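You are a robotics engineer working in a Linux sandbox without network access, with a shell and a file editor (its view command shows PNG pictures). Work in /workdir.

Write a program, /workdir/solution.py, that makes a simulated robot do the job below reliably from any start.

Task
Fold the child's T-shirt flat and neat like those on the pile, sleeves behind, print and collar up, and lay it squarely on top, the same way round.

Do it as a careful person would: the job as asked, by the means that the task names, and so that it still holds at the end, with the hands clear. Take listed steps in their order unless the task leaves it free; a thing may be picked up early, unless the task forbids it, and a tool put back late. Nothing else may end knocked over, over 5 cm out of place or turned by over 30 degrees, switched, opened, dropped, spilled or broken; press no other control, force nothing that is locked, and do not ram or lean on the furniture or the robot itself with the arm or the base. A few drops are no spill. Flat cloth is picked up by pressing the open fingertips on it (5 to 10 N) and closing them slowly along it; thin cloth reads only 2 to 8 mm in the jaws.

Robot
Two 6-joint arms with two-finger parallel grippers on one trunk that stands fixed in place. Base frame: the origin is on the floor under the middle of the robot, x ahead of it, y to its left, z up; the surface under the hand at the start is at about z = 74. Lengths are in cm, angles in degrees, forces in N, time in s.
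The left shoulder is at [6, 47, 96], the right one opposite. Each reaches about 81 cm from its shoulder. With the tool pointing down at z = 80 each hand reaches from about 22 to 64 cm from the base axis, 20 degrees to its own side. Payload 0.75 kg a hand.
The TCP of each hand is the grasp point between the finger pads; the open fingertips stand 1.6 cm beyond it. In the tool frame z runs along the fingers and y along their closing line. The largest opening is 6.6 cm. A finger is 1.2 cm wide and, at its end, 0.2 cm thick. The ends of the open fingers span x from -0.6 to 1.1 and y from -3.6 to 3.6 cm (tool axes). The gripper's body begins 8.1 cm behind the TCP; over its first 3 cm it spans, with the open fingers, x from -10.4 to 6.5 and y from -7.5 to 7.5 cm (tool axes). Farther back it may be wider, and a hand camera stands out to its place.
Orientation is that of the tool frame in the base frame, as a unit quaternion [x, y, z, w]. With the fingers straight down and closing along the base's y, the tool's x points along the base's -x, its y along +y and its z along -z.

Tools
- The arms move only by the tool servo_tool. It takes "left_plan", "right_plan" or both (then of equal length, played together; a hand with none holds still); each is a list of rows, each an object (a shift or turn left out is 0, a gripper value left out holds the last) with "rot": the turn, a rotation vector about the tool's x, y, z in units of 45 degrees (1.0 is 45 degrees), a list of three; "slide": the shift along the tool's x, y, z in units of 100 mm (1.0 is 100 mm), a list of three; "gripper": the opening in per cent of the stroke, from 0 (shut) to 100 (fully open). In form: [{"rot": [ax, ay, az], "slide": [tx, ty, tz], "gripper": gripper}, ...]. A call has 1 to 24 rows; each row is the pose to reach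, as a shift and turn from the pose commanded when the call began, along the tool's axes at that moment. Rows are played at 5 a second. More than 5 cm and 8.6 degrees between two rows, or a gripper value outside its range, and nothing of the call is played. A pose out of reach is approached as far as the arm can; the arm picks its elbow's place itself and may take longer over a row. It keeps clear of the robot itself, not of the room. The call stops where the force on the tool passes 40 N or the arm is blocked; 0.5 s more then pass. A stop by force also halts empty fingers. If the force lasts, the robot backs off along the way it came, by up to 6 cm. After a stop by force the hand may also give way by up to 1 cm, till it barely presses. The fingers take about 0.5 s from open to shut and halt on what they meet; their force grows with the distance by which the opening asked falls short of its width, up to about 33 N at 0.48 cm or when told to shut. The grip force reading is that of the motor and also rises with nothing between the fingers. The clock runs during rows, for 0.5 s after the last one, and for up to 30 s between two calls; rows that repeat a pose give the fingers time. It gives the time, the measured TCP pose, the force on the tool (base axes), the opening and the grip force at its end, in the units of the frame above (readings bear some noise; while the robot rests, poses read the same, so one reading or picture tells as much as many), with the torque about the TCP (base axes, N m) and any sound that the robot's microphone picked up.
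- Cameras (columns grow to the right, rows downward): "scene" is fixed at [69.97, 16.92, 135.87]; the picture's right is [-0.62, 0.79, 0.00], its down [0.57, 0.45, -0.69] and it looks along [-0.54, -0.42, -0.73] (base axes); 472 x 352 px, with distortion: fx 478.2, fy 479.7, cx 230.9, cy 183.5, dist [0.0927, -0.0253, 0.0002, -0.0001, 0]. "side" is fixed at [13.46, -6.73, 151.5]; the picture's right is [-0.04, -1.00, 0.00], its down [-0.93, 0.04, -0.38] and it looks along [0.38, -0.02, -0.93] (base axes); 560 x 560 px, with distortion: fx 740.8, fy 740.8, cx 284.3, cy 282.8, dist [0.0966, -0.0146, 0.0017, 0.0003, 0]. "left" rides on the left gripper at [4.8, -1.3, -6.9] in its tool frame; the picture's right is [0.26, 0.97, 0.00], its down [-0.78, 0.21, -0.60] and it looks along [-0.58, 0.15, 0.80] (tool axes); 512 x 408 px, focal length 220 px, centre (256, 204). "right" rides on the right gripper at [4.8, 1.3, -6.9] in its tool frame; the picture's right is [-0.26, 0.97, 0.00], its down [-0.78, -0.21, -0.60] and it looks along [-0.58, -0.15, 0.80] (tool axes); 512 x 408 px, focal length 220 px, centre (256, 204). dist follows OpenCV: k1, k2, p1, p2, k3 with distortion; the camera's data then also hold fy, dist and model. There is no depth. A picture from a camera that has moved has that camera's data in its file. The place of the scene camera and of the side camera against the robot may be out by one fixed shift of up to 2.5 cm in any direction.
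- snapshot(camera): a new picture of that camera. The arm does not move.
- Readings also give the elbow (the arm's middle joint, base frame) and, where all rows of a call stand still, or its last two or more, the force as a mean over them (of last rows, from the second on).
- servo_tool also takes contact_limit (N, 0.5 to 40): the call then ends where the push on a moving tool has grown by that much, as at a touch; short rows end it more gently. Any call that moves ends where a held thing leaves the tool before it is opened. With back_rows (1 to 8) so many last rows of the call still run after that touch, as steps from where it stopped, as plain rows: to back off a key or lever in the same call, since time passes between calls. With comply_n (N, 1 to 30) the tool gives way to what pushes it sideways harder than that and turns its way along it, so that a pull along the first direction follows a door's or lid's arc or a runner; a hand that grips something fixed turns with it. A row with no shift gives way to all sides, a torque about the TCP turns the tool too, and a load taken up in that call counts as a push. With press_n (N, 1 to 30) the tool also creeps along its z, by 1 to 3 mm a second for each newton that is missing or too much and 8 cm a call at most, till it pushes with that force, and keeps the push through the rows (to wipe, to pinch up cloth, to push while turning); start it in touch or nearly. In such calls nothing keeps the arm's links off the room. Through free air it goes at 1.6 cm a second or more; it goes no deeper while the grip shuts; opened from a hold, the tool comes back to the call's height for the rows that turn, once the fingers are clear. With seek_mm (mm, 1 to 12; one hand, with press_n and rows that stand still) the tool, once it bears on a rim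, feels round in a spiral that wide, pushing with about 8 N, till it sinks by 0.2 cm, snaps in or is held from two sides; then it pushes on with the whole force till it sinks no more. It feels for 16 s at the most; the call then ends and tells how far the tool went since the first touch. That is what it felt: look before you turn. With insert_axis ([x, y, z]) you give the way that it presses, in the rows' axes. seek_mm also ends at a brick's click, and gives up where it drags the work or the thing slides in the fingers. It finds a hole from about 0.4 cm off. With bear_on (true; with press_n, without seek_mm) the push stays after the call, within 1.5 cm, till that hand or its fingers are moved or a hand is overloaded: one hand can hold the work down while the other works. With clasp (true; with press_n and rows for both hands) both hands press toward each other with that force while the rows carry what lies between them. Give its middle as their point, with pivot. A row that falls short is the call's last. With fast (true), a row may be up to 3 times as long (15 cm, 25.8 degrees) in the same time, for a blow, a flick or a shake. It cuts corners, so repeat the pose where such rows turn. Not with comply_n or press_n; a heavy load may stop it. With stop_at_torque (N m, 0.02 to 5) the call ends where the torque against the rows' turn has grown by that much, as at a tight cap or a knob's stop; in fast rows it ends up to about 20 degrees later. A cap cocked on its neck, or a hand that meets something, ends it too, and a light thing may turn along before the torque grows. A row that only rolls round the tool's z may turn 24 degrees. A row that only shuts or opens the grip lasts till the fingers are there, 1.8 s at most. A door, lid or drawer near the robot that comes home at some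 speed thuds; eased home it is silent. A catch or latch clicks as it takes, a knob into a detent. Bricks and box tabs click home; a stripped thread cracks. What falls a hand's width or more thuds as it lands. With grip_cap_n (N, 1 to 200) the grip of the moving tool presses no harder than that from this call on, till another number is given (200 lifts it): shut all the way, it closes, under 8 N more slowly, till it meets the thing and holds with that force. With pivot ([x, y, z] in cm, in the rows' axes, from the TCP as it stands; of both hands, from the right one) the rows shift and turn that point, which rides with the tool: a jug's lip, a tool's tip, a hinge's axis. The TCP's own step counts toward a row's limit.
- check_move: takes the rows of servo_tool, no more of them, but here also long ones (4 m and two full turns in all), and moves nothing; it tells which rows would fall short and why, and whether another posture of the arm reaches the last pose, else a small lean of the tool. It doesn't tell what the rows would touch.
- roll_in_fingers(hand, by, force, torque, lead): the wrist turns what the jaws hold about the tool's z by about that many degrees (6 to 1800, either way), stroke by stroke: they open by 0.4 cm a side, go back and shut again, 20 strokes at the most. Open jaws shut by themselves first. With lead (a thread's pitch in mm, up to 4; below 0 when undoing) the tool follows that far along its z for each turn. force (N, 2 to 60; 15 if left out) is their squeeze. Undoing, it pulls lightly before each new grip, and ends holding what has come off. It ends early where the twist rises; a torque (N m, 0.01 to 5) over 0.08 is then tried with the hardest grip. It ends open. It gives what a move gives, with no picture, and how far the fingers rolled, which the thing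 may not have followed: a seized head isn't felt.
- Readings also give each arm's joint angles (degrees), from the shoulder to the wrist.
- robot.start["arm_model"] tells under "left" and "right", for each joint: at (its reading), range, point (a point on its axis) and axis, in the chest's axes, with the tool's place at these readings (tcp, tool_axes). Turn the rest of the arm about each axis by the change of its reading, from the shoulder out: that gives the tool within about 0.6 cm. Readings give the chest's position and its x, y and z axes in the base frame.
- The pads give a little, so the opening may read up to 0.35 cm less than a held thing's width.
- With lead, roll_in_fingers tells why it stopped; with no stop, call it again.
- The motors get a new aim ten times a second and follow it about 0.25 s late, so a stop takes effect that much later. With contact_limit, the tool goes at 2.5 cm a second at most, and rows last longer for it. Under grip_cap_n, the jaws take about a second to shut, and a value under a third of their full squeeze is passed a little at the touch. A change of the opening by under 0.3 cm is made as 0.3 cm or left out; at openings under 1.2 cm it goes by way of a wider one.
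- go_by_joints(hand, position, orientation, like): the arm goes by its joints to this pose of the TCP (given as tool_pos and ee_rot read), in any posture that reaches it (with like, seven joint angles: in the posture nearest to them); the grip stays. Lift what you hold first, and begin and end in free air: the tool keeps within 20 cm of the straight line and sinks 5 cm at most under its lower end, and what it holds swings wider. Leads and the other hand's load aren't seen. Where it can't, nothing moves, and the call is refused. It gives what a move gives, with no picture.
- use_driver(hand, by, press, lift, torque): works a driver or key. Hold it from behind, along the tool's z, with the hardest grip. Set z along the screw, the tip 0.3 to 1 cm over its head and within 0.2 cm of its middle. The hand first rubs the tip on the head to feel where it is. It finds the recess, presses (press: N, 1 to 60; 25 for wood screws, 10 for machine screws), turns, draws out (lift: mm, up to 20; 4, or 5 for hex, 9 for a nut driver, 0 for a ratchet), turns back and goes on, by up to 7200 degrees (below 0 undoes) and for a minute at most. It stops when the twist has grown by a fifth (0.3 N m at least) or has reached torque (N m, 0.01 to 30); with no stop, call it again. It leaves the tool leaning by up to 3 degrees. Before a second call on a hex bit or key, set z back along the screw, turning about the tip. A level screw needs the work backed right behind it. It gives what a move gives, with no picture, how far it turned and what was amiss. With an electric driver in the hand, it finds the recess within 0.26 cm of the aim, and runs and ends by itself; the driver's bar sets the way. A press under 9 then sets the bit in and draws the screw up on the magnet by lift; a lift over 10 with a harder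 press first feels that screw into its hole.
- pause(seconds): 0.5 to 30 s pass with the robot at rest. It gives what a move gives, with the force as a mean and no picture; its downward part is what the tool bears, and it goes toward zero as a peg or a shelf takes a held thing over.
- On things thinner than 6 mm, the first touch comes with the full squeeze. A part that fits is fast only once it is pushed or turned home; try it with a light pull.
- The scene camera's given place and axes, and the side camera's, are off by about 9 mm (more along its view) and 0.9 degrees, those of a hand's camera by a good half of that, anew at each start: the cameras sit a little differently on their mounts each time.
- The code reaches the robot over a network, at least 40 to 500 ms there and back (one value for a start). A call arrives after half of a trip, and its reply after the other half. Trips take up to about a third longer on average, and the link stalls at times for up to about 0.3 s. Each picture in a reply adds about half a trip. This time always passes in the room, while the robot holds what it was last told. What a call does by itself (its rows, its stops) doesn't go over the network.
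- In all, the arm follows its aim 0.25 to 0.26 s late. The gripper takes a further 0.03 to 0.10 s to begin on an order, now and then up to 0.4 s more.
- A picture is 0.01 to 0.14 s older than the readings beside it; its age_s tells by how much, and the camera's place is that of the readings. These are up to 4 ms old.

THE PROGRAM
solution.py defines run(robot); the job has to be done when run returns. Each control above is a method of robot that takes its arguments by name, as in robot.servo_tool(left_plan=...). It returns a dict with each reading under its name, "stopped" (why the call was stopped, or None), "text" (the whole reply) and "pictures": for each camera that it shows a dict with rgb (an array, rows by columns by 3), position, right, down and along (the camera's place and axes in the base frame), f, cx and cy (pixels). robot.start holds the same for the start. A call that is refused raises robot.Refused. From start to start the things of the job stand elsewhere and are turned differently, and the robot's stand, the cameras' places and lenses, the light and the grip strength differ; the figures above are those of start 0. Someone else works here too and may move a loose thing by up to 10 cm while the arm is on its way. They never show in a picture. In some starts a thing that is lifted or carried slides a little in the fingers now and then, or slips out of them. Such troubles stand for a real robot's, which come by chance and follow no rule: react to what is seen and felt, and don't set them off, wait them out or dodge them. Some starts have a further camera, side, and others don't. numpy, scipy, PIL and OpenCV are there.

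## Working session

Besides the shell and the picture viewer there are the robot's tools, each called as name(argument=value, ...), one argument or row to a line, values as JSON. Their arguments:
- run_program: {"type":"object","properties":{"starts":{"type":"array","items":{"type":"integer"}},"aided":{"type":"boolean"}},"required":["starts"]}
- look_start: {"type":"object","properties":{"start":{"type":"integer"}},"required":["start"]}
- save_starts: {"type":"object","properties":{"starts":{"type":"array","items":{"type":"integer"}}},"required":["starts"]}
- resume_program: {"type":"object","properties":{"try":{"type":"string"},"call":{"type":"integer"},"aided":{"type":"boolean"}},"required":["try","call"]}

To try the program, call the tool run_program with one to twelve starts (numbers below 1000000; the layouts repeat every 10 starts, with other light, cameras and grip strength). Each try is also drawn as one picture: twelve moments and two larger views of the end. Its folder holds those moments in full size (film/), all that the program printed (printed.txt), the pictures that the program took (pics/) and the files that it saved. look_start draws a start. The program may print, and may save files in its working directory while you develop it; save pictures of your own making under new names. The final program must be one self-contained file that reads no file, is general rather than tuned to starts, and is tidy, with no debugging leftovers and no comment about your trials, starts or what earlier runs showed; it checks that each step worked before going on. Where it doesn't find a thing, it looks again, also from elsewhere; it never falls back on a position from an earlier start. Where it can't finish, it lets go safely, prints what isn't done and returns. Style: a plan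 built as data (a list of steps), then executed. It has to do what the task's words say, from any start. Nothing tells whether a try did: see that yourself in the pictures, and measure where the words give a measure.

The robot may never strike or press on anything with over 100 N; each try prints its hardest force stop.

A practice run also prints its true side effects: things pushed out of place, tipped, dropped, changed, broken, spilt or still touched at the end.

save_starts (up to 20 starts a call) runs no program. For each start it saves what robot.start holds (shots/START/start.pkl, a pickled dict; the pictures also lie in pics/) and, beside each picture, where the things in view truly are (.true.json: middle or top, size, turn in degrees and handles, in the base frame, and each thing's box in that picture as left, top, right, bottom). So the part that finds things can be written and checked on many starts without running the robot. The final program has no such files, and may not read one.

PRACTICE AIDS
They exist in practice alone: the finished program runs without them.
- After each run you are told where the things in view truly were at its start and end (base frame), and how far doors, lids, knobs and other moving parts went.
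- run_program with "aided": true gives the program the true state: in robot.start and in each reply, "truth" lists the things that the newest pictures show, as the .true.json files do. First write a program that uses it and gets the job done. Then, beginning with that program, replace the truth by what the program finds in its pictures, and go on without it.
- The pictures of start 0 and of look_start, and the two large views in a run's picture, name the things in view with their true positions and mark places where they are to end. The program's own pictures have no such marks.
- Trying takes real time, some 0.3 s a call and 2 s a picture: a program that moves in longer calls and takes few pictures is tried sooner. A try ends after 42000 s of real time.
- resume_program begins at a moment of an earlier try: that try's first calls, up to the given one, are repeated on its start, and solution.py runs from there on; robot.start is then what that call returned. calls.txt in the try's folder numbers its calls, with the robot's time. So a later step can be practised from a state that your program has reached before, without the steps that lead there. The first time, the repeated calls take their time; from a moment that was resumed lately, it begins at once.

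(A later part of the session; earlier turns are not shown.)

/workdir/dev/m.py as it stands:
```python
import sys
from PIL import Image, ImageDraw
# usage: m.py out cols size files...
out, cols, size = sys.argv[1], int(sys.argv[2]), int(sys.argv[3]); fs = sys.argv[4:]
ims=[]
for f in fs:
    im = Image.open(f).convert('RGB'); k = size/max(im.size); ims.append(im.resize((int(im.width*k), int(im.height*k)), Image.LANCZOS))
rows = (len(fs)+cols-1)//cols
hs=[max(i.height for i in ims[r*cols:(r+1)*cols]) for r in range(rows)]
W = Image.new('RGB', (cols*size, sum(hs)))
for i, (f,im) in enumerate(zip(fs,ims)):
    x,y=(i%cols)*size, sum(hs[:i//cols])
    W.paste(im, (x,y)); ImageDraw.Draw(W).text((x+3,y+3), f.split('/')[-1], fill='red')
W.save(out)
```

View /workdir/v/a.png

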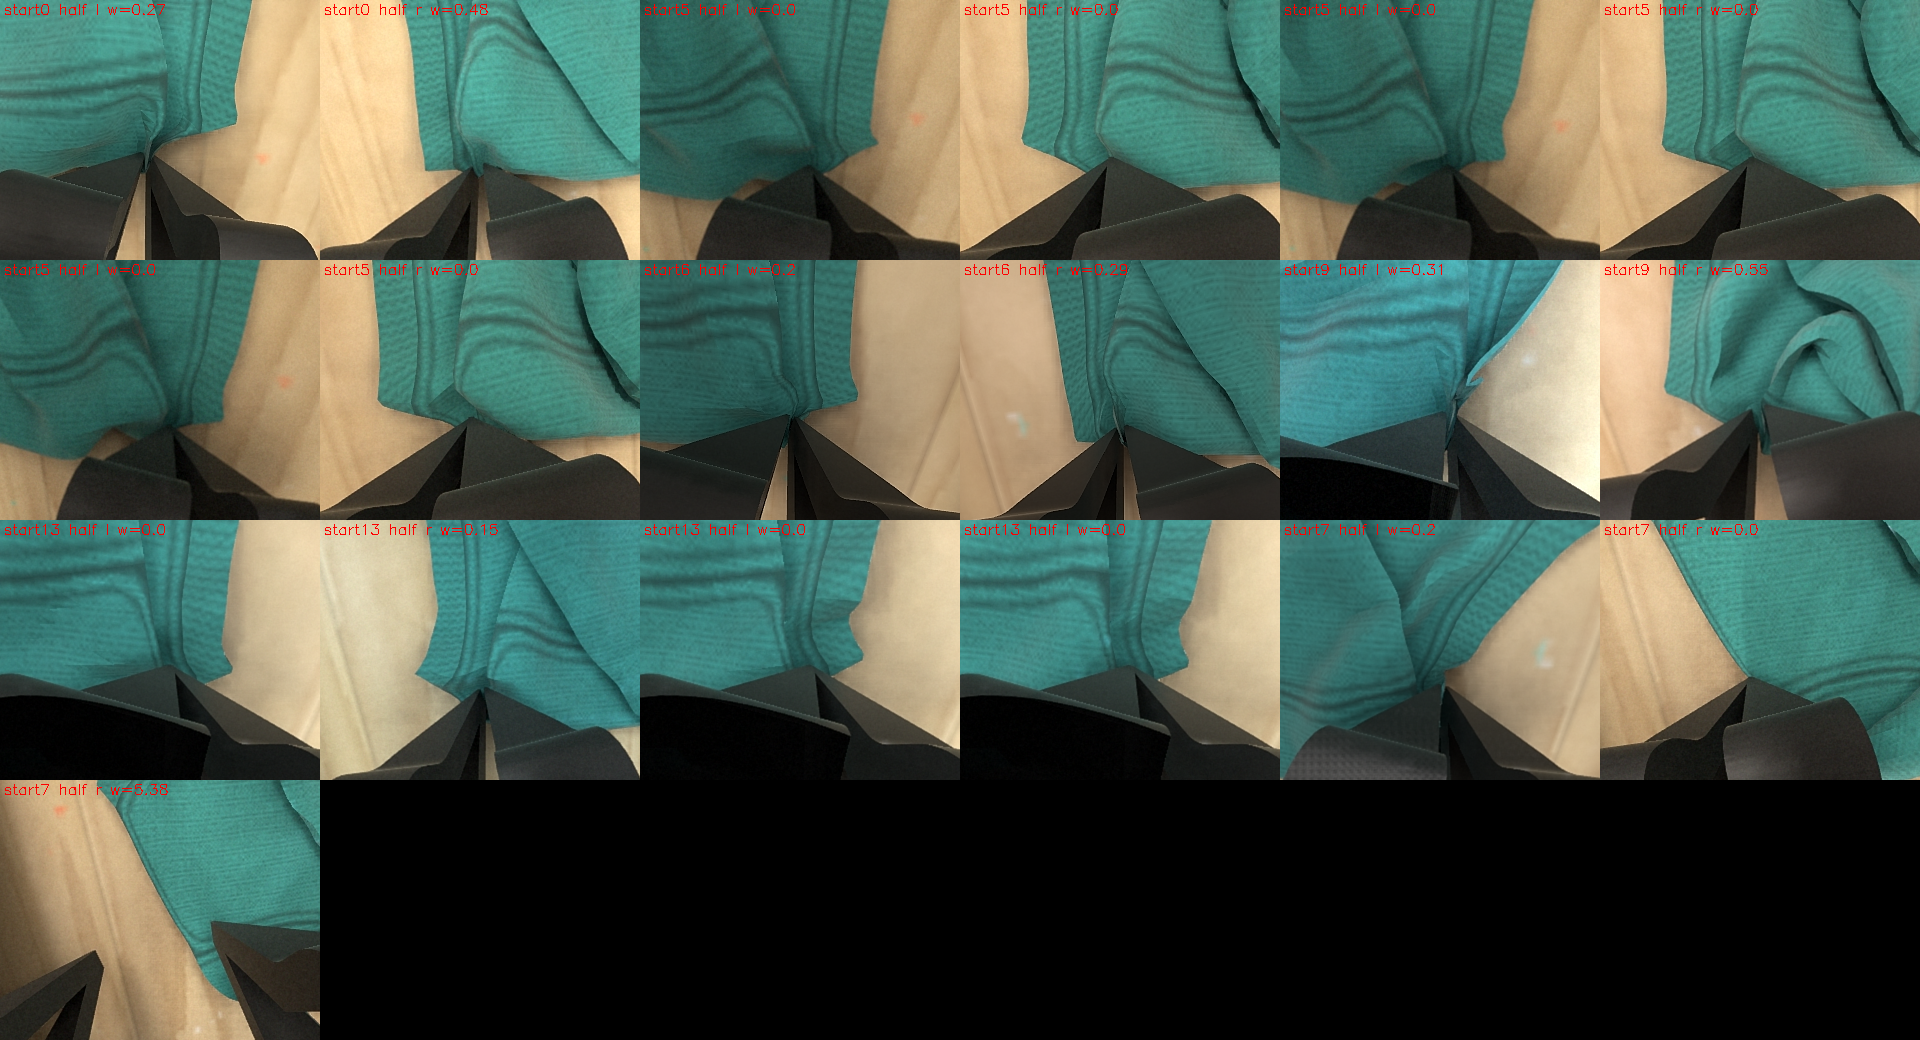

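```bash
cd /workdir/dev; wc -l e*.py; cat e5.py | cut -c1-260; echo ------; cat e6.py | cut -c1-260
```

```text
   24 e1.py
   41 e2.py
   63 e3.py
   19 e4.py
   97 e5.py
  172 e6.py
  166 e7.py
  216 e8.py
  798 total
DATA = []
def frame_of(truth, mode):
    t = [x for x in truth if 'own_corners' in x][0]; c = np.array(t['own_corners'])[:, :2]; neck = np.array(t['neck'][:2])
    if mode == "flat":
        hem = (c[0] + c[1]) / 2; yaw = head(neck - hem)
    else:
        yaw = head(neck - c[0]) - head(A(42.5, 16.65)); hem = c[0] + 16.65 * unit(yaw + 90)
    return hem + 22.5 * unit(yaw), yaw
def P(fr, a, b, z=TZ): return A(*(fr[0] + (a - 22.5) * unit(fr[1]) + b * unit(fr[1] + 90)), z)
def keep(g, h, tag):
    pic = g.r.snapshot(camera=h)["pictures"][h]; g.n += 1
    DATA.append(dict(tag=tag, hand=h, pic=pic, q=g.last[h + "_joint angles"], pos=g.last[h + "_tool_pos"], rot=g.last[h + "_ee_rot"], width=g.last[h + "_grip_width"]))
def fix(g):
    for h in HANDS:
        p, R = g.pose(h); c, C = g.cmd[h]; z = C.apply([0, 0, 1]); g.cmd[h] = (c + z * ((p - c) @ z), C)
def look(g, x, tag, y=(24, -10)):
    g.both({h: (A(x, yy, 98), lean(h, A(x, yy, 98), orient(0)), 100) for h, yy in zip(HANDS, y)}, step=4.8, tag="look")
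    for h in HANDS: keep(g, h, tag)
    g.both({"left": (A(30, 42, 96), orient(0)), "right": (A(30, -34, 96), orient(0))}, step=4.8, tag="clear")
    fix(g); r = g.snap("side"); DATA[-1]["truth"] = r["truth"]
    pickle.dump(dict(data=DATA, start=g.r.start), open("data.pkl", "wb"))
    return r["truth"]
def steer(g, goals, tag="steer"):
    """move by the measured error"""
    g.both({h: (g.cmd[h][0] + p - g.pose(h)[0],) for h, p in goals.items()}, step=1.0, tag=tag)
def land(g, spots):
    g.both({h: (p + A(0, 0, 6), R, o) for h, (p, R, o) in spots.items()}, step=4.8, tag="over")
    g.both({h: (p + A(0, 0, 1.8),) for h, (p, R, o) in spots.items()}, step=2.5, tag="above")
    steer(g, {h: p + A(0, 0, 0.3) for h, (p, R, o) in spots.items()}, "down")
def slide(g, f0, f1, pts, V, rows, yaw0):
    def at(h, t):
        fr = (f0[0] + (f1[0] - f0[0]) * np.minimum(1, t * V.get("lead", A(1, 1))), f0[1] + (f1[1] - f0[1]) * t)
        tip = P(fr, *pts[h]); return tip, lean(h, tip, orient(fr[1] + yaw0), 57)
    land(g, {h: (*at(h, 0), 0) for h in HANDS})
    off = {h: g.cmd[h][0] - at(h, 0)[0] for h in HANDS}; paths = {}
    for h, o in zip(HANDS, HANDS[::-1]):
        paths[h] = [(*g.cmd[h], 0)] * 3
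        for t in np.linspace(0, 1, rows + 1):
            p, R = at(h, t); e = p - at(o, t)[0]
            paths[h].append((p + off[h] + e / np.linalg.norm(e) * V["spread"] * (0.5 + 0.5 * t), R, 0))
    g.play(paths, "slide", press_n=4)
    for h in HANDS: g.resync(h)
    g.snap("side")
    g.both({h: (g.cmd[h][0] + A(0, 0, 5),) for h in HANDS}, step=2.5, tag="off")
def fold(g, jobs, V, rows):
    """jobs: hand -> (inner point, inward heading, end point, travel heading, yaw, yaw change, height)"""
    w = V["open"] * 0.066
    land(g, {h: (p - A(*unit(n), 0) * w / 2, lean(h, p - A(*unit(n), 0) * w / 2, orient(yaw), 58.5), V["open"]) for h, (p, n, e, m, yaw, dy, k) in jobs.items()})
    paths = {}
    for h, (p, n, *_) in jobs.items():
        c, C = g.cmd[h]; paths[h] = [(c, C, V["open"])] * 3 + [(c + A(*unit(n), 0) * w / 2 * (1 - o / V["open"]), C, o) for o in (*np.linspace(V["open"], 21, 5)[1:], 0, 0)]
    g.play(paths, "pinch", press_n=6)
    for h in jobs: g.resync(h); keep(g, h, "pinched")
    paths = {}
    for h, (p, n, e, m, yaw, dy, k) in jobs.items():
        c, C = g.cmd[h]; paths[h] = []; d = np.linalg.norm(e - p) / 2
        for t in np.linspace(0, 1, rows + 1)[1:]:
            s = (1 - np.cos(np.pi * t)) / 2; q = c + (e - c) * s + A(0, 0, k * d * np.sin(np.pi * t))
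            paths[h].append((q, lean(h, q, orient(yaw + dy * s), 57.5), 0))
    half = rows // 2
    g.play({h: v[:half] for h, v in paths.items()}, "arc1"); g.snap("side", "scene")
    g.play({h: v[half:] for h, v in paths.items()}, "arc2")
    steer(g, {h: j[2] for h, j in jobs.items()})
    for h in jobs: keep(g, h, "laid")
    paths = {}
    for h, (p, n, e, m, *_) in jobs.items():
        c, C = g.cmd[h]; f = A(*unit(m), 0); o = 45; c1 = c + f * o * 0.033
        paths[h] = [(c + f * o * 0.033 * t, C, o * t) for t in (0.5, 1, 1)] + [(c1 + f * V["brush"] * t + A(0, 0, 0.4 * t), C, o) for t in (0.33, 0.67, 1)] + [(c1 + f * V["brush"] + A(0, 0, z), C, o) for z in (2, 4, 7)]
    g.play({h: [(p, lean(h, p, R, 58), o) for p, R, o in v] for h, v in paths.items()}, "release")
def side_fold(g, fr, s, V):
    """s = +1 near (left) side, -1 far side"""
    p0, p1 = P(fr, 0, s * V["w0"] + s * .25), P(fr, 42, s * V["w1"] + s * .25); e = (p1 - p0) / np.linalg.norm(p1 - p0)
    mirror = lambda p, z: 2 * (p0 + e * ((p - p0) @ e)) - p + A(0, 0, z)
    n = fr[1] - s * 90; tw = s * V["twist"]; ins = V["inside"]
    pl = P(fr, V["cuff"], s * (20.25 + (V["cuff"] - 24.8) * 0.61)) + A(*unit(n + tw), 0) * ins; pr = P(fr, 1.8, s * (16.65 - ins))
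    z = V["z"] + (0.4 if s < 0 else 0)
    fold(g, {"left": (pl, n + tw, mirror(pl, z + (0.3 if s < 0 else 0)), n - tw, fr[1] + tw, -2 * tw, V["k"]), "right": (pr, n, mirror(pr, z), n, fr[1], 0, V["k"])}, V, 16)
BASE = dict(spread=1.0, open=65, inside=2.5, cuff=31.5, twist=0, k=0.7, z=1.2, brush=3, w0=7.6, w1=9.3, half="A")
VAR = {0: dict(half="B", w0=8.6), 1: dict(twist=25), 2: dict(k=0.5, brush=1.0), 3: dict(k=0.9, cuff=32.5, spread=2.0), 4: dict(inside=1.6, open=55, spread=0.5),
       5: dict(half="B", twist=25, z=0.8, w0=8.6), 8: dict(inside=3.2, open=80, z=1.8), 9: dict(half="B", cuff=30, inside=2.0, w0=8.6)}
def run(robot):
    g = Rig(robot); V = {**BASE, **VAR[start_id(robot)]}; print(V)
    fr = frame_of(robot.start["truth"], "flat")
    slide(g, fr, (A(47.5, 11), 75), {"left": (36.5, 14), "right": (6.5, -13.5)}, {**V, "lead": A(2.5, 1.5)}, 20, -15)
    fr = frame_of(look(g, 38, "turned"), "flat"); print(fr)
    side_fold(g, fr, 1, V)
    fr = frame_of(look(g, 42, "fold1"), "half"); print(fr)
    f1 = (A(34, 16 if V["half"] == "A" else 13), 90)
    slide(g, fr, f1, {"left": (36, 6), "right": (4, 5)}, {**V, "spread": V["spread"] / 2}, 9, -90)
    fr = frame_of(look(g, 34, "dragged"), "half"); print(fr)
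    side_fold(g, fr, -1, V)
    look(g, 30, "fold2")
    ins = V["inside"]
    if V["half"] == "A": job = (P(fr, ins, 0), fr[1], P(fr, 43.5 - ins, 0, TZ + 2.4), fr[1], fr[1] - 90, 0, 0.75)
    else: job = (P(fr, 40.5, 0), fr[1] + 180, P(fr, 3.5, 0, TZ + 2.2), fr[1] + 180, fr[1] - 90, 0, 0.75)
    fold(g, {"left": job}, V, 20)
    look(g, 30, "half")
------
UP = vec(0, 0, 1)
def look(rig, frame, outline, sizes=(), z=74.3, tag="", side=True):
    rig.tag = "look " + tag
    if abs(np.sin(np.radians(frame.heading))) > 0.7:
        rows = {"left": rig.viewpoint("left", frame.at(12, 0), 0, 34), "right": rig.viewpoint("right", frame.at(-14, 0), 0, 34)}
    else:
        c = frame.at(0, 0); rows = {"left": rig.viewpoint("left", c + [-3, 5, 0], 90, 34, 25), "right": rig.viewpoint("right", c + [-3, -5, 0], -90, 34, 25)}
    rig.move(rows); views = [rig.view(h) for h in HANDS]
    frame, sizes, miss = fit_outline(views, outline, frame, sizes, z, outline_of(PILE[0], 23 + 4, 19 + 4))
    print("LOOK", tag, frame, sizes, "n", len(miss), "share", np.mean(np.abs(miss) < 0.6).round(2), "out", np.percentile(miss, [2, 98]), rig.true())
    rig.save(); return frame, sizes
def rectangle(length, width): return vec([-1, -1], [-1, 1], [1, 1], [1, -1]) * [length / 2, width / 2]
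def outline_of(frame, length, width): return np.array([frame.at(a, b)[:2] for a, b in rectangle(length, width)])
def land(rig, rows, height=6.0):
    rig.move({h: (p + UP * height, R, o) for h, (p, R, o) in rows.items()})
    rig.move({h: (p + UP * 2.0, R, o) for h, (p, R, o) in rows.items()}, pace=2.2)
    rig.steer(rows, -1.7 * UP)
def lift(rig, hands, by=6.0):
    rig.move({h: (rig.goal[h][0] + UP * by, *rig.goal[h][1:]) for h in hands}, pace=2.5)
def slide(rig, f0, f1, points, spread, count, yaw0, lead=(1, 1, 1), opening=0.0, z=TABLE):
    rig.tag = "slide"
    def row(h, t):
        c = f0.centre + (f1.centre - f0.centre) * np.minimum(1, t * vec(*lead)); fr = Frame(c[0], c[1], f0.heading + (f1.heading - f0.heading) * t)
        tip = fr.at(*points[h], z); return tip, rig.arms[h].within_reach(tip, upright(fr.heading + yaw0)), opening
    land(rig, {h: row(h, 0) for h in points}); paths = {}
    for h in points:
        paths[h] = [rig.goal[h]] * 3
        for t in np.linspace(0, 1, count + 1):
            p, R, o = row(h, t); e = p - np.mean([row(k, t)[0] for k in points], 0)
            paths[h].append((p + 0.3 * UP + e / (np.linalg.norm(e) + 1e-6) * spread * (0.5 + 0.5 * t), R, o))
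    rig.play(paths, press_n=4); lift(rig, points)
def pinch(rig, grips, opening, bias, splay=0.0, z=TABLE):
    """grips: hand -> (point under the inner finger, inward heading, yaw)"""
    rows = {}
    for h, (p, n, yaw) in grips.items():
        arm = rig.arms[h]; tip = p - unit(n) * opening / 2 * np.cos(np.radians(bias)); tip[2] = z + opening / 2 * np.sin(np.radians(bias))
        away = n + 90 if unit(n + 90) @ (tip - arm.shoulder) > 0 else n - 90
        rows[h] = (tip, arm.within_reach(tip, tilted(splay, away) @ tilted(bias, n) @ upright(yaw), away), opening)
    land(rig, rows); paths = {}
    for h, (p, n, yaw) in grips.items():
        c, C, _ = rig.goal[h]; d = unit(n) * np.cos(np.radians(bias)) - UP * 0.6 * np.sin(np.radians(bias))
        paths[h] = [rig.goal[h]] * 3 + [(c + d * (opening - o) / 2, C, o) for o in (*np.linspace(opening, 1.4, 5)[1:], 0, 0, 0)]
    rig.play(paths, press_n=6)
    print("PINCH", {h: (rig.width(h), "tilt", np.degrees(np.arcsin(rig.pose(h)[1][2, 1] * np.sign(rig.pose(h)[1][:, 1] @ unit(grips[h][1])))).round(1)) for h in grips})
    for h in grips: rig.view(h); rig.trim[h] = np.zeros(3)
def release(rig, ways, brush, opening=3.0, rise=0.4):
    paths = {}
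    for h, m in ways.items():
        c, C, _ = rig.goal[h]; f = unit(m); c1 = c + f * opening / 2
        paths[h] = rig.reachable(h, [(c + f * opening / 2 * t, C, opening * t) for t in (0.5, 1, 1)] + [(c1 + (f * brush + UP * rise) * t, C, opening) for t in (0.33, 0.67, 1)] + [(c1 + f * brush + UP * z, C, opening) for z in (2, 4, 7)])
    rig.play(paths)
def side_fold(rig, fr, s, V):
    rig.tag = f"fold{s}"
    p0, p1 = fr.at(-22.5, s * (V["w0"] + .25)), fr.at(19.5, s * (V["w1"] + .25)); e = (p1 - p0) / np.linalg.norm(p1 - p0)
    n = fr.heading - s * 90; tw = s * V["twist"]; ins = V["inside"]
    pts = {"left": fr.at(V["cuff"] - 22.5, s * (20.25 + (V["cuff"] - 24.8) * 0.61)) + unit(n + tw) * ins, "right": fr.at(2.0 - 22.5, s * (16.65 - ins))}
    tws = {"left": tw, "right": 0}; zs = {"left": V["z"] + (0.5 if s < 0 else 0), "right": V["z"]}
    pinch(rig, {h: (pts[h], n + tws[h], fr.heading + tws[h]) for h in HANDS}, V["open"], V["bias"])
    paths = {}
    for h in HANDS:
        p = pts[h]; end = 2 * (p0 + e * ((p - p0) @ e)) - p + UP * zs[h]; d = np.linalg.norm(end - p) / 2
        rows = between(rig.goal[h], (end, upright(fr.heading - tws[h]), 0), 200); ts = np.linspace(0, np.pi, 17)[1:]
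        paths[h] = rig.reachable(h, [(r[0] + UP * V["k"] * d * np.sin(t), r[1], 0) for t in ts for r in [rows[max(0, int(round(100 * (1 - np.cos(t)))) - 1)]]])
    rig.play(paths); rig.steer(HANDS)
    for h in HANDS: rig.view(h)
    release(rig, {h: n - tws[h] for h in HANDS}, V["brush"])
def half_fold(rig, fr, V):
    rig.tag = "half"; A_ = V["half"] == "A"; n = fr.heading + (0 if A_ else 180)
    a = -22.5 + 3.0 if A_ else 18.0; b = 6.3 if A_ else 7.2; sg = 1 if A_ else -1
    pts = {"left": fr.at(a, sg * b), "right": fr.at(a, -sg * b)}; yaws = {"left": wrap(n + 90), "right": wrap(n - 90)}
    pinch(rig, {h: (pts[h], n, yaws[h]) for h in HANDS}, 5.4, V["hbias"], 25)
    out = {"left": unit(n + 90), "right": unit(n - 90)}; H = V["hlift"]
    ori = {h: tilted(25, n + (-90 if h == "left" else 90)) @ upright(yaws[h]) for h in HANDS}
    def rows(h, pairs): return rig.reachable(h, [(pts[h] + unit(n) * s + UP * z + out[h] * 0.3, ori[h], 0) for s, z in pairs])
    s0 = V["hfwd"]
    rig.play({h: rows(h, [(s0 * t, H * t) for t in np.linspace(0, 1, 11)[1:]]) for h in HANDS})
    for h in HANDS: rig.view(h)
    rig.peek("scene", "side"); print(rig.true())
    t = [x for x in rig.robot.truth if 'own_corners' in x][0]
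    far = (vec(*t['neck']) + unit(n) * 0.2) if A_ else np.mean(t['own_corners'][:2], 0)
    s1 = (far - (pts["left"] + pts["right"]) / 2) @ unit(n) - 3.0; z1 = 2.4; print("far end", s1)
    ts = np.linspace(0, 1, 13)[1:]; m = V["hround"]
    rig.play({h: rows(h, [(s0 + (s1 - s0) * ((1 - m) * t + m * np.sin(t * np.pi / 2)), z1 + (H - z1) * ((1 - m) * (1 - t) + m * np.cos(t * np.pi / 2))) for t in ts]) for h in HANDS})
    rig.steer(HANDS)
    for h in HANDS: rig.view(h)
    release(rig, {h: n for h in HANDS}, 3.0)
    c = (pts["left"] + pts["right"]) / 2 + unit(n) * (s1 + 3.5 - 11.5)
    return Frame(c[0], c[1], n)
def watch(rig):
    rig.view("left"); rig.view("right"); rig.peek("scene", "side"); print(rig.true())
def hang(rig, fr, L, W, pile, V):
    rig.tag = "hang"; flip = V["half"] == "A"; ins = V["tin"]
    if V["how"] == "spine": p = fr.at(-L / 2 + ins, 0); d = 0; n = fr.heading; reach = L - ins * 0.6; q = pile.at(-11.5 + ins * 0.7, 0, 78.2); m = pile.heading
    else:
        d = np.degrees(np.arctan2(W, L)); n = fr.heading + d; p = fr.at(-L / 2, -W / 2) + unit(n) * ins; reach = np.hypot(L, W) - ins * 0.6
        m = pile.heading + (-d if flip else d); q = pile.at(-11.5, (1 if flip else -1) * W / 2, 78.2) + unit(m) * ins * 0.7
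    y0 = n - 90 if flip else n + 90; y1 = m + 90
    watcher = (vec(40, 32, 86), tilted(50, -80) @ upright(-80), STROKE)
    rig.move({"left": watcher, "right": (p + UP * 12, upright(y0), V["topen"])})
    pinch(rig, {"right": (p, n, y0)}, V["topen"], V["tbias"])
    def go(pts, yaws): rig.play({"right": rig.reachable("right", [(p, upright(y), 0) for p, y in zip(pts, yaws)])})
    ts = np.linspace(0, 1, 7)[1:]
    go([p + (unit(n) * 3 + UP * 9) * t for t in ts], [y0] * 6); watch(rig)
    top = p + unit(n) * 9 + UP * (reach + 6); mid = rig.goal["right"][0]
    go([mid + (top - mid) * t for t in np.linspace(0, 1, 9)[1:]], [y0] * 8); watch(rig)
    above = q + unit(m) * (reach + 2) + UP * (reach + 2); k = 24 if flip else 14
    go([top + (above - top) * t for t in np.linspace(0, 1, k + 1)[1:]], np.linspace(y0, y1, k + 1)[1:]); watch(rig)
    r = V["tround"]; ts = np.linspace(0, 1, V["trows"] + 1)[1:]
    pts = [above - UP * 1.5, above - UP * 3] + [q + unit(m) * (reach + 2) * ((1 - r) * (1 - t) + r * (1 - np.sin(t * np.pi / 2))) + UP * (2.0 + (reach - 3) * ((1 - r) * (1 - t) + r * np.cos(t * np.pi / 2))) for t in ts]
    j = len(pts) * 2 // 3; go(pts[:j], [y1] * j); watch(rig); go(pts[j:], [y1] * 24); rig.steer(["right"], -UP); rig.view("right")
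    release(rig, {"right": m + 180}, 1.5, 4.5, 0.8)
def tow(rig, fr, L, W, pile, V):
    rig.tag = "tow"; ins = V["tin"]
    rig.move({"left": (vec(40, 32, 86), tilted(50, -80) @ upright(-80), STROKE)})
    if V["how"] == "corner":
        d = np.degrees(np.arctan2(W, L)); c = pile.at(0, 0) + unit(pile.heading + d) * 34; f1 = Frame(c[0], c[1], pile.heading)
        slide(rig, fr, f1, {"right": (0, -2)}, 0, 12, 0, opening=6.0, z=TABLE + 1.0)
        rig.move({"right": rig.viewpoint("right", f1.at(0, 0), 0, 28)})
        fr, (L, W), miss = fit_outline([rig.view("right")], rectangle, f1, (L, W), 75, outline_of(pile, 27, 23)); print("PACKET", fr, L, W); rig.tag = "tow"
        n = fr.heading + d; p = fr.at(-L / 2, -W / 2) + unit(n) * ins; m = pile.heading + d; q = pile.at(-L / 2, -W / 2, 78.2) + unit(m) * ins * 0.7
    else:
        n = fr.heading + 90; p = fr.at(0, -W / 2 + ins); m = pile.heading + 90; q = pile.at(0, -W / 2 + ins * 0.7, 78.2)
    pinch(rig, {"right": (p, n, wrap(n - 90))}, V["topen"], V["tbias"])
    def go(pts, yaws): rig.play({"right": rig.reachable("right", [(p, upright(y), 0) for p, y in zip(pts, yaws)])})
    h = 4.2 + V["tlift"]; mid = p - unit(n) * 1.5 + UP * h
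    go([p + (mid - p) * t for t in np.linspace(0, 1, 6)[1:]], [n - 90] * 5); watch(rig)
    end = q + UP * 2.5; pts = [mid + (end - mid) * t * [1, 1, t * t] for t in np.linspace(0, 1, 19)[1:]]; ys = np.linspace(n - 90, m - 90, 18)
    go(pts[:9], ys[:9]); watch(rig); go(pts[9:], ys[9:]); rig.steer(["right"], -1.5 * UP); rig.view("right")
    release(rig, {"right": m + 180}, 1.5, 4.5, 0.8)
PILES = {0: (41.8, -45.9, -74), 1: (45.2, -32.6, -118), 2: (43.3, -32.3, -106), 3: (41.5, -40.5, -104), 4: (48.2, -34.6, -62), 5: (51.1, -56.3, -106), 6: (38.8, -52.4, -70), 7: (43.7, -50.4, -65), 8: (42.3, -28.5, -91), 9: (39.6, -35.3, -72)}
PILE = []
BASE = dict(open=4.8, inside=2.8, cuff=32, twist=15, k=0.85, z=1.5, brush=3, w0=8.6, w1=9.3, bias=4.5, half="A", hbias=9, hlift=21, hfwd=4, hround=0.5, how="spine", mode="hang", tin=3.5, topen=6.2, tbias=14, tround=0.4, trows=14, tlift=3)
VAR = {1: dict(tin=2.5, topen=5.5), 2: dict(bias=2.5), 3: dict(tin=5.0, topen=6.6, bias=7), 8: dict(trows=8, tround=0.8, hround=0.9), 4: dict(how="corner", tin=4.5, hbias=13), 5: dict(hbias=6, hlift=24, hround=0.2, tbias=20),
       0: dict(half="B", mode="tow", how="corner", tin=4.5), 6: dict(half="B", mode="tow", how="corner", tin=4.5, tlift=7, hround=0.9, bias=7), 7: dict(half="B", mode="tow", how="corner", tin=3.5, hlift=14, hfwd=10, bias=2.5),
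       9: dict(half="B", hlift=24, hround=0.2), 12: dict(half="B", mode="tow", how="side", hlift=14, hfwd=10, hround=0.9)}
def survey(rig):
    rig.tag = "survey"; views = [View(rig.robot.start["pictures"][h], h, rig.arms[h], rig.angles(h)) for h in HANDS]
    rig.move({"left": rig.viewpoint("left", vec(42, 16, TABLE), 0, 38), "right": rig.viewpoint("right", vec(42, -20, TABLE), 0, 38)}); views += [rig.view(h) for h in HANDS]
    fr = search_outline(views, shirt_outline(), range(-45, 46, 5)); print("coarse", fr)
    for (la, lb, ly, lh), (ra, rb, ry, rh) in (((10, 18, -40, 22), (-14, -14, -80, 22)), ((12, 14, 50, 28), (8, -18, 10, 20)), ((-14, 15, 90, 20), (8, -16, 85, 28))):
        rig.move({"left": rig.viewpoint("left", fr.at(la, lb), ly, lh), "right": rig.viewpoint("right", fr.at(ra, rb), ry, rh)}); views += [rig.view(h) for h in HANDS]
    fr, shares = calibrate(views, rig.arms, fr); print("CAL", fr, np.array(shares), rig.arms["left"].errors, rig.arms["right"].errors, rig.true())
    for h in HANDS: rig.goal[h] = (*rig.pose(h), STROKE)
    return fr
def run(robot):
    rig = Rig(robot); k = start_id(robot); V = {**BASE, **VAR[k]}; print(V)
    x, y, yaw = PILES[k % 10]; pile = Frame(x, y, yaw + 90); PILE[:] = [pile]
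    try:
        fr = survey(rig); rig.tag = "pile"
        for yaw, ht in ((70, 24), (0, 30)): rig.move({"right": rig.viewpoint("right", pile.at(0, 0, 78), yaw, ht)}); rig.view("right")
        f1 = Frame(47.5, 11, 75)
        slide(rig, fr, f1, {"left": (14, 14), "right": (-16, -13.5)}, 1.0, 20, -15, (2.5, 1.5, 1))
        fr, _ = look(rig, f1, shirt_outline, tag="turned")
        side_fold(rig, fr, 1, V); one = lambda a, b: shirt_outline((a, b))
        fr, w = look(rig, fr, one, (V["w0"], V["w1"]), tag="near")
        f1 = Frame(32, 11, 90); slide(rig, fr, f1, {"left": (13.5, 6), "right": (-18.5, 5)}, 0.5, 9, -90)
        fr, w = look(rig, f1, one, w, tag="dragged")
        side_fold(rig, fr, -1, V); two = lambda a, b, c, d: shirt_outline((a, b), (c, d))
        fr, w = look(rig, fr, two, (*w, V["w0"], V["w1"]), 74.5, tag="far")
        if V["half"] == "A": f1 = Frame(49.5, 3, 0); slide(rig, fr, f1, {"left": (9, 0), "right": (-19, 0)}, 0.7, 16, -45)
        else: f1 = Frame(48.5, -1, 180); slide(rig, fr, f1, {"left": (16, 0), "right": (-8, 0)}, 0.7, 16, -135)
        fr, w = look(rig, f1, two, w, 74.5, tag="strip")
        fr = half_fold(rig, fr, V)
        fr, (L, W) = look(rig, fr, rectangle, (23, 18.5), 75, tag="packet"); L = np.clip(L, 21, 26); W = np.clip(W, 17, 21)
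        (hang if V["mode"] == "hang" else tow)(rig, fr, L, W, pile, V)
        rig.tag = "end"
        for yaw, ht, lean in ((0, 26, 0), (0, 20, 30)): rig.move({"right": rig.viewpoint("right", pile.at(0, 0, 80), yaw, ht, lean)}); rig.view("right")
        if k == 5:
            rig.tag = "push"; p = pile.at(0, -14, 75.0); R = upright(pile.heading + 90)
            rig.move({"right": (p + UP * 12, R, 6.6)}); rig.move({"right": (p, R, 6.6)}, 2.5); rig.move({"right": (p + unit(pile.heading + 90) * 14, R, 6.6)}, 1.5); rig.view("right"); lift(rig, ["right"], 15); rig.view("right")
    except GiveUp as e: print("GIVE UP", e)
    finally: rig.save()
```

```bash
cd /workdir/runs; grep -H "PINCH" 00[456]_*/log.txt | cut -c1-200 | head -80; grep -H "STOP" 00*/log.txt | cut -c1-330
```

```text
005_start0/log.txt:[19] go real=5 t=46.0 STOP=stopped in row 3 (left hand): the force on the tool passed its limit at 40 N (the readings are from after the stop); the commanded pose is now the measured one
005_start2/log.txt:[25] go real=5 t=59.8 STOP=stopped in row 4 (left hand): the arm was blocked (hand on the other arm); the commanded pose is now the measured one
008_start1/log.txt:[27] fold1 t=44.6 real=62 STOP=stopped in row 4 (right hand): the held thing left the tool; the commanded pose is now the measured one | l p=[33.1 26.7 81.1] e=[-22.1 6.6 5.6] re=[-0.5 -3.7 27.2] F=[0.6, -0.6, 0.4] w=0.2 g=33.3 | r p=[29.8 -5.5 76.4] e=[-9.4 1.8 0.9] re=[-2.4 -3.3 0.2] F=[-2.3, -4.0, -0.6] w=0
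008_start7/log.txt:[27] fold1 t=38.8 real=67 STOP=stopped in row 6 (right hand): the held thing left the tool; the commanded pose is now the measured one | l p=[35.6 25.3 83.8] e=[-19.4 5.3 8.3] re=[-1.1 -3.2 23.5] F=[-0.7, -0.2, 2.4] w=0.23 g=21.0 | r p=[31.3 -6.4 77.5] e=[-8. 1.3 2. ] re=[-2.7 -2.9 0.3] F=[-2.4, -5.1, 0.1] w=0
008_start8/log.txt:[68] half t=104.4 real=48 STOP=stopped in row 5 (left hand): the force on the tool passed its limit at 40 N (the readings are from after the stop); the commanded pose is now the measured one press | l p=[28.9 9.2 74.7] e=[-2.4 0.6 0.2] re=[ 0.2 -0.9 -0.1] F=[1.1, 0.1, -0.5] w=4.56 g=0.0 | r p=[28.9 -4.9 74.7] 
008_start9/log.txt:[24] fold1 t=43.6 real=61 STOP=stopped in row 6 (left hand): the force on the tool passed its limit at 55 N (the readings are from after the stop); the commanded pose is now the measured one press | l p=[27.4 26.9 74. ] e=[-3.3 -0. -0.4] re=[ 0.5 0.3 -2. ] F=[0.4, 0.2, 3.1] w=2.77 g=0.2 | r p=[27.4 -4.2 74.4] 
008_start9/log.txt:[27] fold1 t=47.4 real=101 STOP=stopped in row 10 (right hand): the held thing left the tool; the commanded pose is now the measured one | l p=[44.4 22.8 85.1] e=[-10.8 2.9 9.6] re=[ 0.1 -1.2 11.4] F=[6.3, -3.1, 1.0] w=0.2 g=31.0 | r p=[34.2 -6.4 79.3] e=[-5.1 1.3 3.8] re=[-0.5 -1.9 0.3] F=[-1.0, -0.4, -0.6] w
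```

```bash
cd /workdir/dev; cat e2.py | cut -c1-220; echo -----; cat e3.py | cut -c1-220; echo ----; head -20 buck.py | cut -c1-200; ls ../runs/003_start0 ../runs/002_start0; cut -c1-200 ../runs/002_start0/log.txt | head -50
```

```text
def run(robot):
    g = Rig(robot)
    hem, u, v = shirt_frame(robot.start["truth"]); P = lambda a, b: hem + a * u + b * v
    if abs(hem[1] + 1.5) < 1:      # corner pinch, fold over
        print(robot.check_move(right_plan=[dict(slide=[-5, 0, 0])])["text"])
        g.go("left", [40, 22, 92], orient(90), step=4.5)
        g.pinch({"right": (P(5, -13), orient(90))})
        g.snap("right"); g.snap("left")
        g.go("right", [*P(5, -11), 84], step=1.5, tag="lift")
        show(g.snap("side")); g.snap("left"); g.snap("right")
        g.go("right", [*P(7, -5), 95], step=2, tag="lift")
        show(g.snap("side")); g.snap("left"); g.snap("right")
        g.go("right", [*P(10, 3), 79], step=3, tag="over")
        g.go("right", g=100, n=2)
        g.go("right", [30, -25, 92], step=4.5)
        show(g.snap("side")); g.snap("left")
    elif abs(hem[1] - 14.3) < 1:   # pinch the middle and turn
        g.pinch({"left": (P(22, 0), orient(0))})
        g.snap("left"); g.snap("right"); show(g.snap("side"))
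        p = g.cmd["left"][0] + A(0, 0, 1.2)
        g.go("left", p, n=2)
        g.go("left", p + A(3, 0, 0), orient(45), n=8, tag="turn")
        g.snap("left"); g.snap("right"); show(g.snap("side"))
        g.go("left", p + A(3, 0, 0), orient(90), n=8, tag="turn")
        g.snap("left"); g.snap("right"); show(g.snap("side"))
        g.go("left", g=100, n=2)
        g.go("left", [35, 35, 95], step=4.5)
        show(g.snap("side")); g.snap("right")
    else:                          # one-hand side fold
        g.go("right", [35, -12, 92], orient(-90), step=4.5)
        g.pinch({"left": (P(22, 14.5), orient(90))})
        g.snap("left"); g.snap("right"); show(g.snap("side"))
        g.go("left", [*P(22, 12), 81], step=1, tag="lift")
        g.snap("left"); g.snap("right"); show(g.snap("side"))
        g.go("left", [*P(22, 8), 82], step=1, tag="lift")
        g.snap("left"); g.snap("right"); show(g.snap("side"))
        g.go("left", [*P(22, 3), 78], step=1.5, tag="lift")
        g.snap("left"); g.snap("right"); show(g.snap("side"))
        g.go("left", g=100, n=2)
        g.go("left", [35, 35, 100], step=4.5)
        show(g.snap("side")); g.snap("right")
-----
def turn_test(g, hem, u, v, force, rows, grip):
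    P = lambda a, b: hem + a * u + b * v
    pts = {"left": (35, 12), "right": (9, -12)}
    y0 = head(u); c0 = P(21, 0); c1 = A(47, 8)
    def at(h, t):
        yaw = y0 + (90 - y0) * t; c = c0 + (c1 - c0) * min(1, 2 * t); a, b = pts[h]
        tip = A(*(c + (a - 21) * unit(yaw) + b * unit(yaw + 90)), TZ + 0.2)
        return tip, lean(h, tip, orient(yaw - 45)), grip
    g.down({h: at(h, 0) for h in HANDS})
    g.both({h: () for h in HANDS}, n=4, press_n=force, tag="press")
    for k in range(2):
        paths = {}
        for h in HANDS:
            off = g.cmd[h][0] - at(h, k / 2)[0]
            paths[h] = [(p + off, R, o) for p, R, o in (at(h, t) for t in np.linspace(k / 2, (k + 1) / 2, rows + 1)[1:])]
        g.play(paths, "turn", press_n=force)
        g.snap("side")
    g.both({h: (g.cmd[h][0] + A(0, 0, 5),) for h in HANDS}, step=2)
    g.both({"left": (A(30, 38, 98), orient(0)), "right": (A(35, -35, 98), orient(0))}, step=4.5)
    g.snap("side")

def grasp_test(g, hem, u, v, mode, inside, opening, tilt=0):
    P = lambda a, b: hem + a * u + b * v
    y0 = head(u)
    edges = {"left": (P(30.6, 23.2), unit(y0 - 90 - 27 + 54)), "right": (P(12, -16.65), v)}   # point on the edge, inward
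    edges["left"] = (P(30.6, 23.2), unit(y0 - 90 + 27))
    w = opening * 0.066; spots = {}; shift = {}
    for h, (e, n) in edges.items():
        yaw = head(n) + (90 if h == "left" else -90)
        if mode == "straddle":
            spots[h] = (A(*(e + n * (inside - w / 2)), TZ + 0.1), orient(yaw), opening); shift[h] = A(*(n * w / 2), 0)
        elif mode == "pleat":
            spots[h] = (A(*(e + n * inside), TZ + 0.1), orient(yaw), opening); shift[h] = A(0, 0, 0)
        elif mode == "along":
            spots[h] = (A(*(e + n * inside), TZ + 0.1), orient(head(n)), opening); shift[h] = A(0, 0, 0)
        elif mode == "scoop":
            R = orient(yaw, tilt, head(n)); up = A(*(n * np.cos(np.radians(tilt))), np.sin(np.radians(tilt)))
            spots[h] = (A(*(e - n * 1.5), TZ + 0.1) + up * w / 2, R, opening); shift[h] = -up * w / 2
    g.down(spots)
    g.both({h: () for h in HANDS}, n=4, press_n=6 if mode != "scoop" else 3, tag="press")
    g.snap("left", "right")
    if mode == "scoop":
        g.both({h: (g.cmd[h][0] + A(*(edges[h][1] * (1.5 + inside)), 0),) for h in HANDS}, n=6, tag="slide")
        g.snap("left", "right")
        g.both({h: (g.cmd[h][0] + shift[h], None, 0) for h in HANDS}, n=6, tag="close")
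    else:
        g.both({h: (g.cmd[h][0] + shift[h], None, 0) for h in HANDS}, n=7, press_n=6, tag="close")
    g.snap("left", "right")
    g.both({h: (g.cmd[h][0] + A(*(edges[h][1] * 4), 6),) for h in HANDS}, step=1.5, tag="lift")
    g.snap("left", "right", "side")

def run(robot):
    g = Rig(robot); k = start_id(robot)
    fr = shirt_frame(robot.start["truth"])
    if k == 1: turn_test(g, *fr, 4, 14, 0)
    if k == 8: turn_test(g, *fr, 6, 10, 0)
    if k == 5: turn_test(g, *fr, 3, 14, 50)
    if k == 0: grasp_test(g, *fr, "straddle", 2.5, 65)
    if k == 10: grasp_test(g, *fr, "straddle", 3.5, 100)
    if k == 9: grasp_test(g, *fr, "pleat", 2.2, 50)
    if k == 19: grasp_test(g, *fr, "along", 1.2, 45)
    if k == 7: grasp_test(g, *fr, "scoop", 2.5, 50, 45)
    if k == 17: grasp_test(g, *fr, "scoop", 2.5, 60, 25)
----
import numpy as np, json, cv2
half = np.array([[0, 0], [0, 16.65], [26.4, 16.65], [24.8, 20.25], [33.9, 25.8], [34.6,25.2], [40.3, 15.5], [43.8, 6.8], [45.1, 5.2], [44.1, 3.6], [43.6, 1.7], [43.5, 0]])
poly = np.vstack([half, half[::-1][1:] * [1, -1]]).astype(np.float32)
G = np.array([(a, b) for a in np.arange(.75, 46, 1.5) for b in np.arange(-26.25, 27, 1.5) if cv2.pointPolygonTest(poly, (a, b), False) > 0]); dA = 2.25
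E = np.vstack([np.linspace(a, b, max(1, int(np.linalg.norm(b - a) / 2.5)), endpoint=False) for a, b in zip(poly[:-1], poly[1:])])
cr = lambda a, b: a[..., 0] * b[..., 1] - a[..., 1] * b[..., 0]
ids = [(i, j) for i, p in enumerate(E) for j, q in enumerate(E) if np.linalg.norm(p - q) > 9 and all(cv2.pointPolygonTest(poly, tuple(map(float, p + (q - p) * t)), True) > 0.05 for t in np.linspace(.0
Pp = E[[i for i, j in ids]]; Q = E[[j for i, j in ids]]; Dn = Q - Pp; L = np.linalg.norm(Dn, axis=1)
side = []
for i, j in ids:   # outline runs clockwise: from i on to j bounds the piece left of i->j
    piece = np.roll(E, -i, 0)[:(j - i) % len(E) + 1].astype(np.float32)
    side.append([cv2.pointPolygonTest(piece, tuple(g), False) > 0 for g in G])
side = np.array(side)
def inpiece(p): return side[:, np.linalg.norm(G - p, axis=1).argmin()]
def risk(p1, p2, pivot=None, vel=None, T=np.linspace(0, 600, 7), full=False):
    p1, p2 = np.array(p1, float), np.array(p2, float)
    v = np.c_[-(G[:, 1] - pivot[1]), G[:, 0] - pivot[0]] if vel is None else np.tile(vel, (len(G), 1))
    f = -dA * v / (np.linalg.norm(v, axis=1)[:, None] + 1e-6)
    e = (p2 - p1) / np.linalg.norm(p2 - p1); n = np.array([-e[1], e[0]])
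    F = -f.sum(0); f2n = -cr(G - p1, f).sum() / np.linalg.norm(p2 - p1)
../runs/002_start0:
calls.txt
film
film.png
pics
printed.txt
solution.py

../runs/003_start0:
calls.txt
film
film.png
pics
printed.txt
solution.pycut: ../runs/002_start0/log.txt: No such file or directory
```

```bash
cd /workdir/runs; for k in 0 10 9 19 7 17; do echo == $k; grep -E "close|lift" 004_start$k/log.txt 004_start$k/printed.txt 2>/dev/null| cut -c1-330; done; ls 004_start9/pics; python3 ../dev/m.py ../v/a.png 6 320 $(for k in 0 10 9 19 7 17; do ls 004_start$k/pics/*left.png | tail -2; ls 004_start$k/pics/*right.png | tail -2;  ls 004_start$k/pics/*side.png | tail -1; ls 004_start$k/film/*.png | tail -1; done)
```

```text
== 0
004_start0/printed.txt:[6] close real=119 t=7.2
004_start0/printed.txt:[9] lift real=94 t=9.2
== 10
004_start10/printed.txt:[6] close real=125 t=7.3
004_start10/printed.txt:[9] lift real=103 t=9.4
== 9
004_start9/printed.txt:[6] close real=388 t=12.6
004_start9/printed.txt:[9] lift real=38 t=15.0
== 19
004_start19/printed.txt:[6] close real=229 t=10.8
004_start19/printed.txt:[9] lift real=58 t=12.9
== 7
004_start7/printed.txt:[9] close real=78 t=8.4
004_start7/printed.txt:[12] lift real=66 t=10.3
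== 17
004_start17/printed.txt:[9] close real=95 t=11.6
004_start17/printed.txt:[12] lift real=94 t=14.6
000_left.json
000_left.png
000_right.json
000_right.png
000_scene.json
000_scene.png
000_side.json
000_side.png
004_left.json
004_left.png
006_right.json
006_right.png
009_left.json
009_left.png
010_right.json
010_right.png
012_left.json
012_left.png
013_right.json
013_right.png
014_side.json
014_side.png
```

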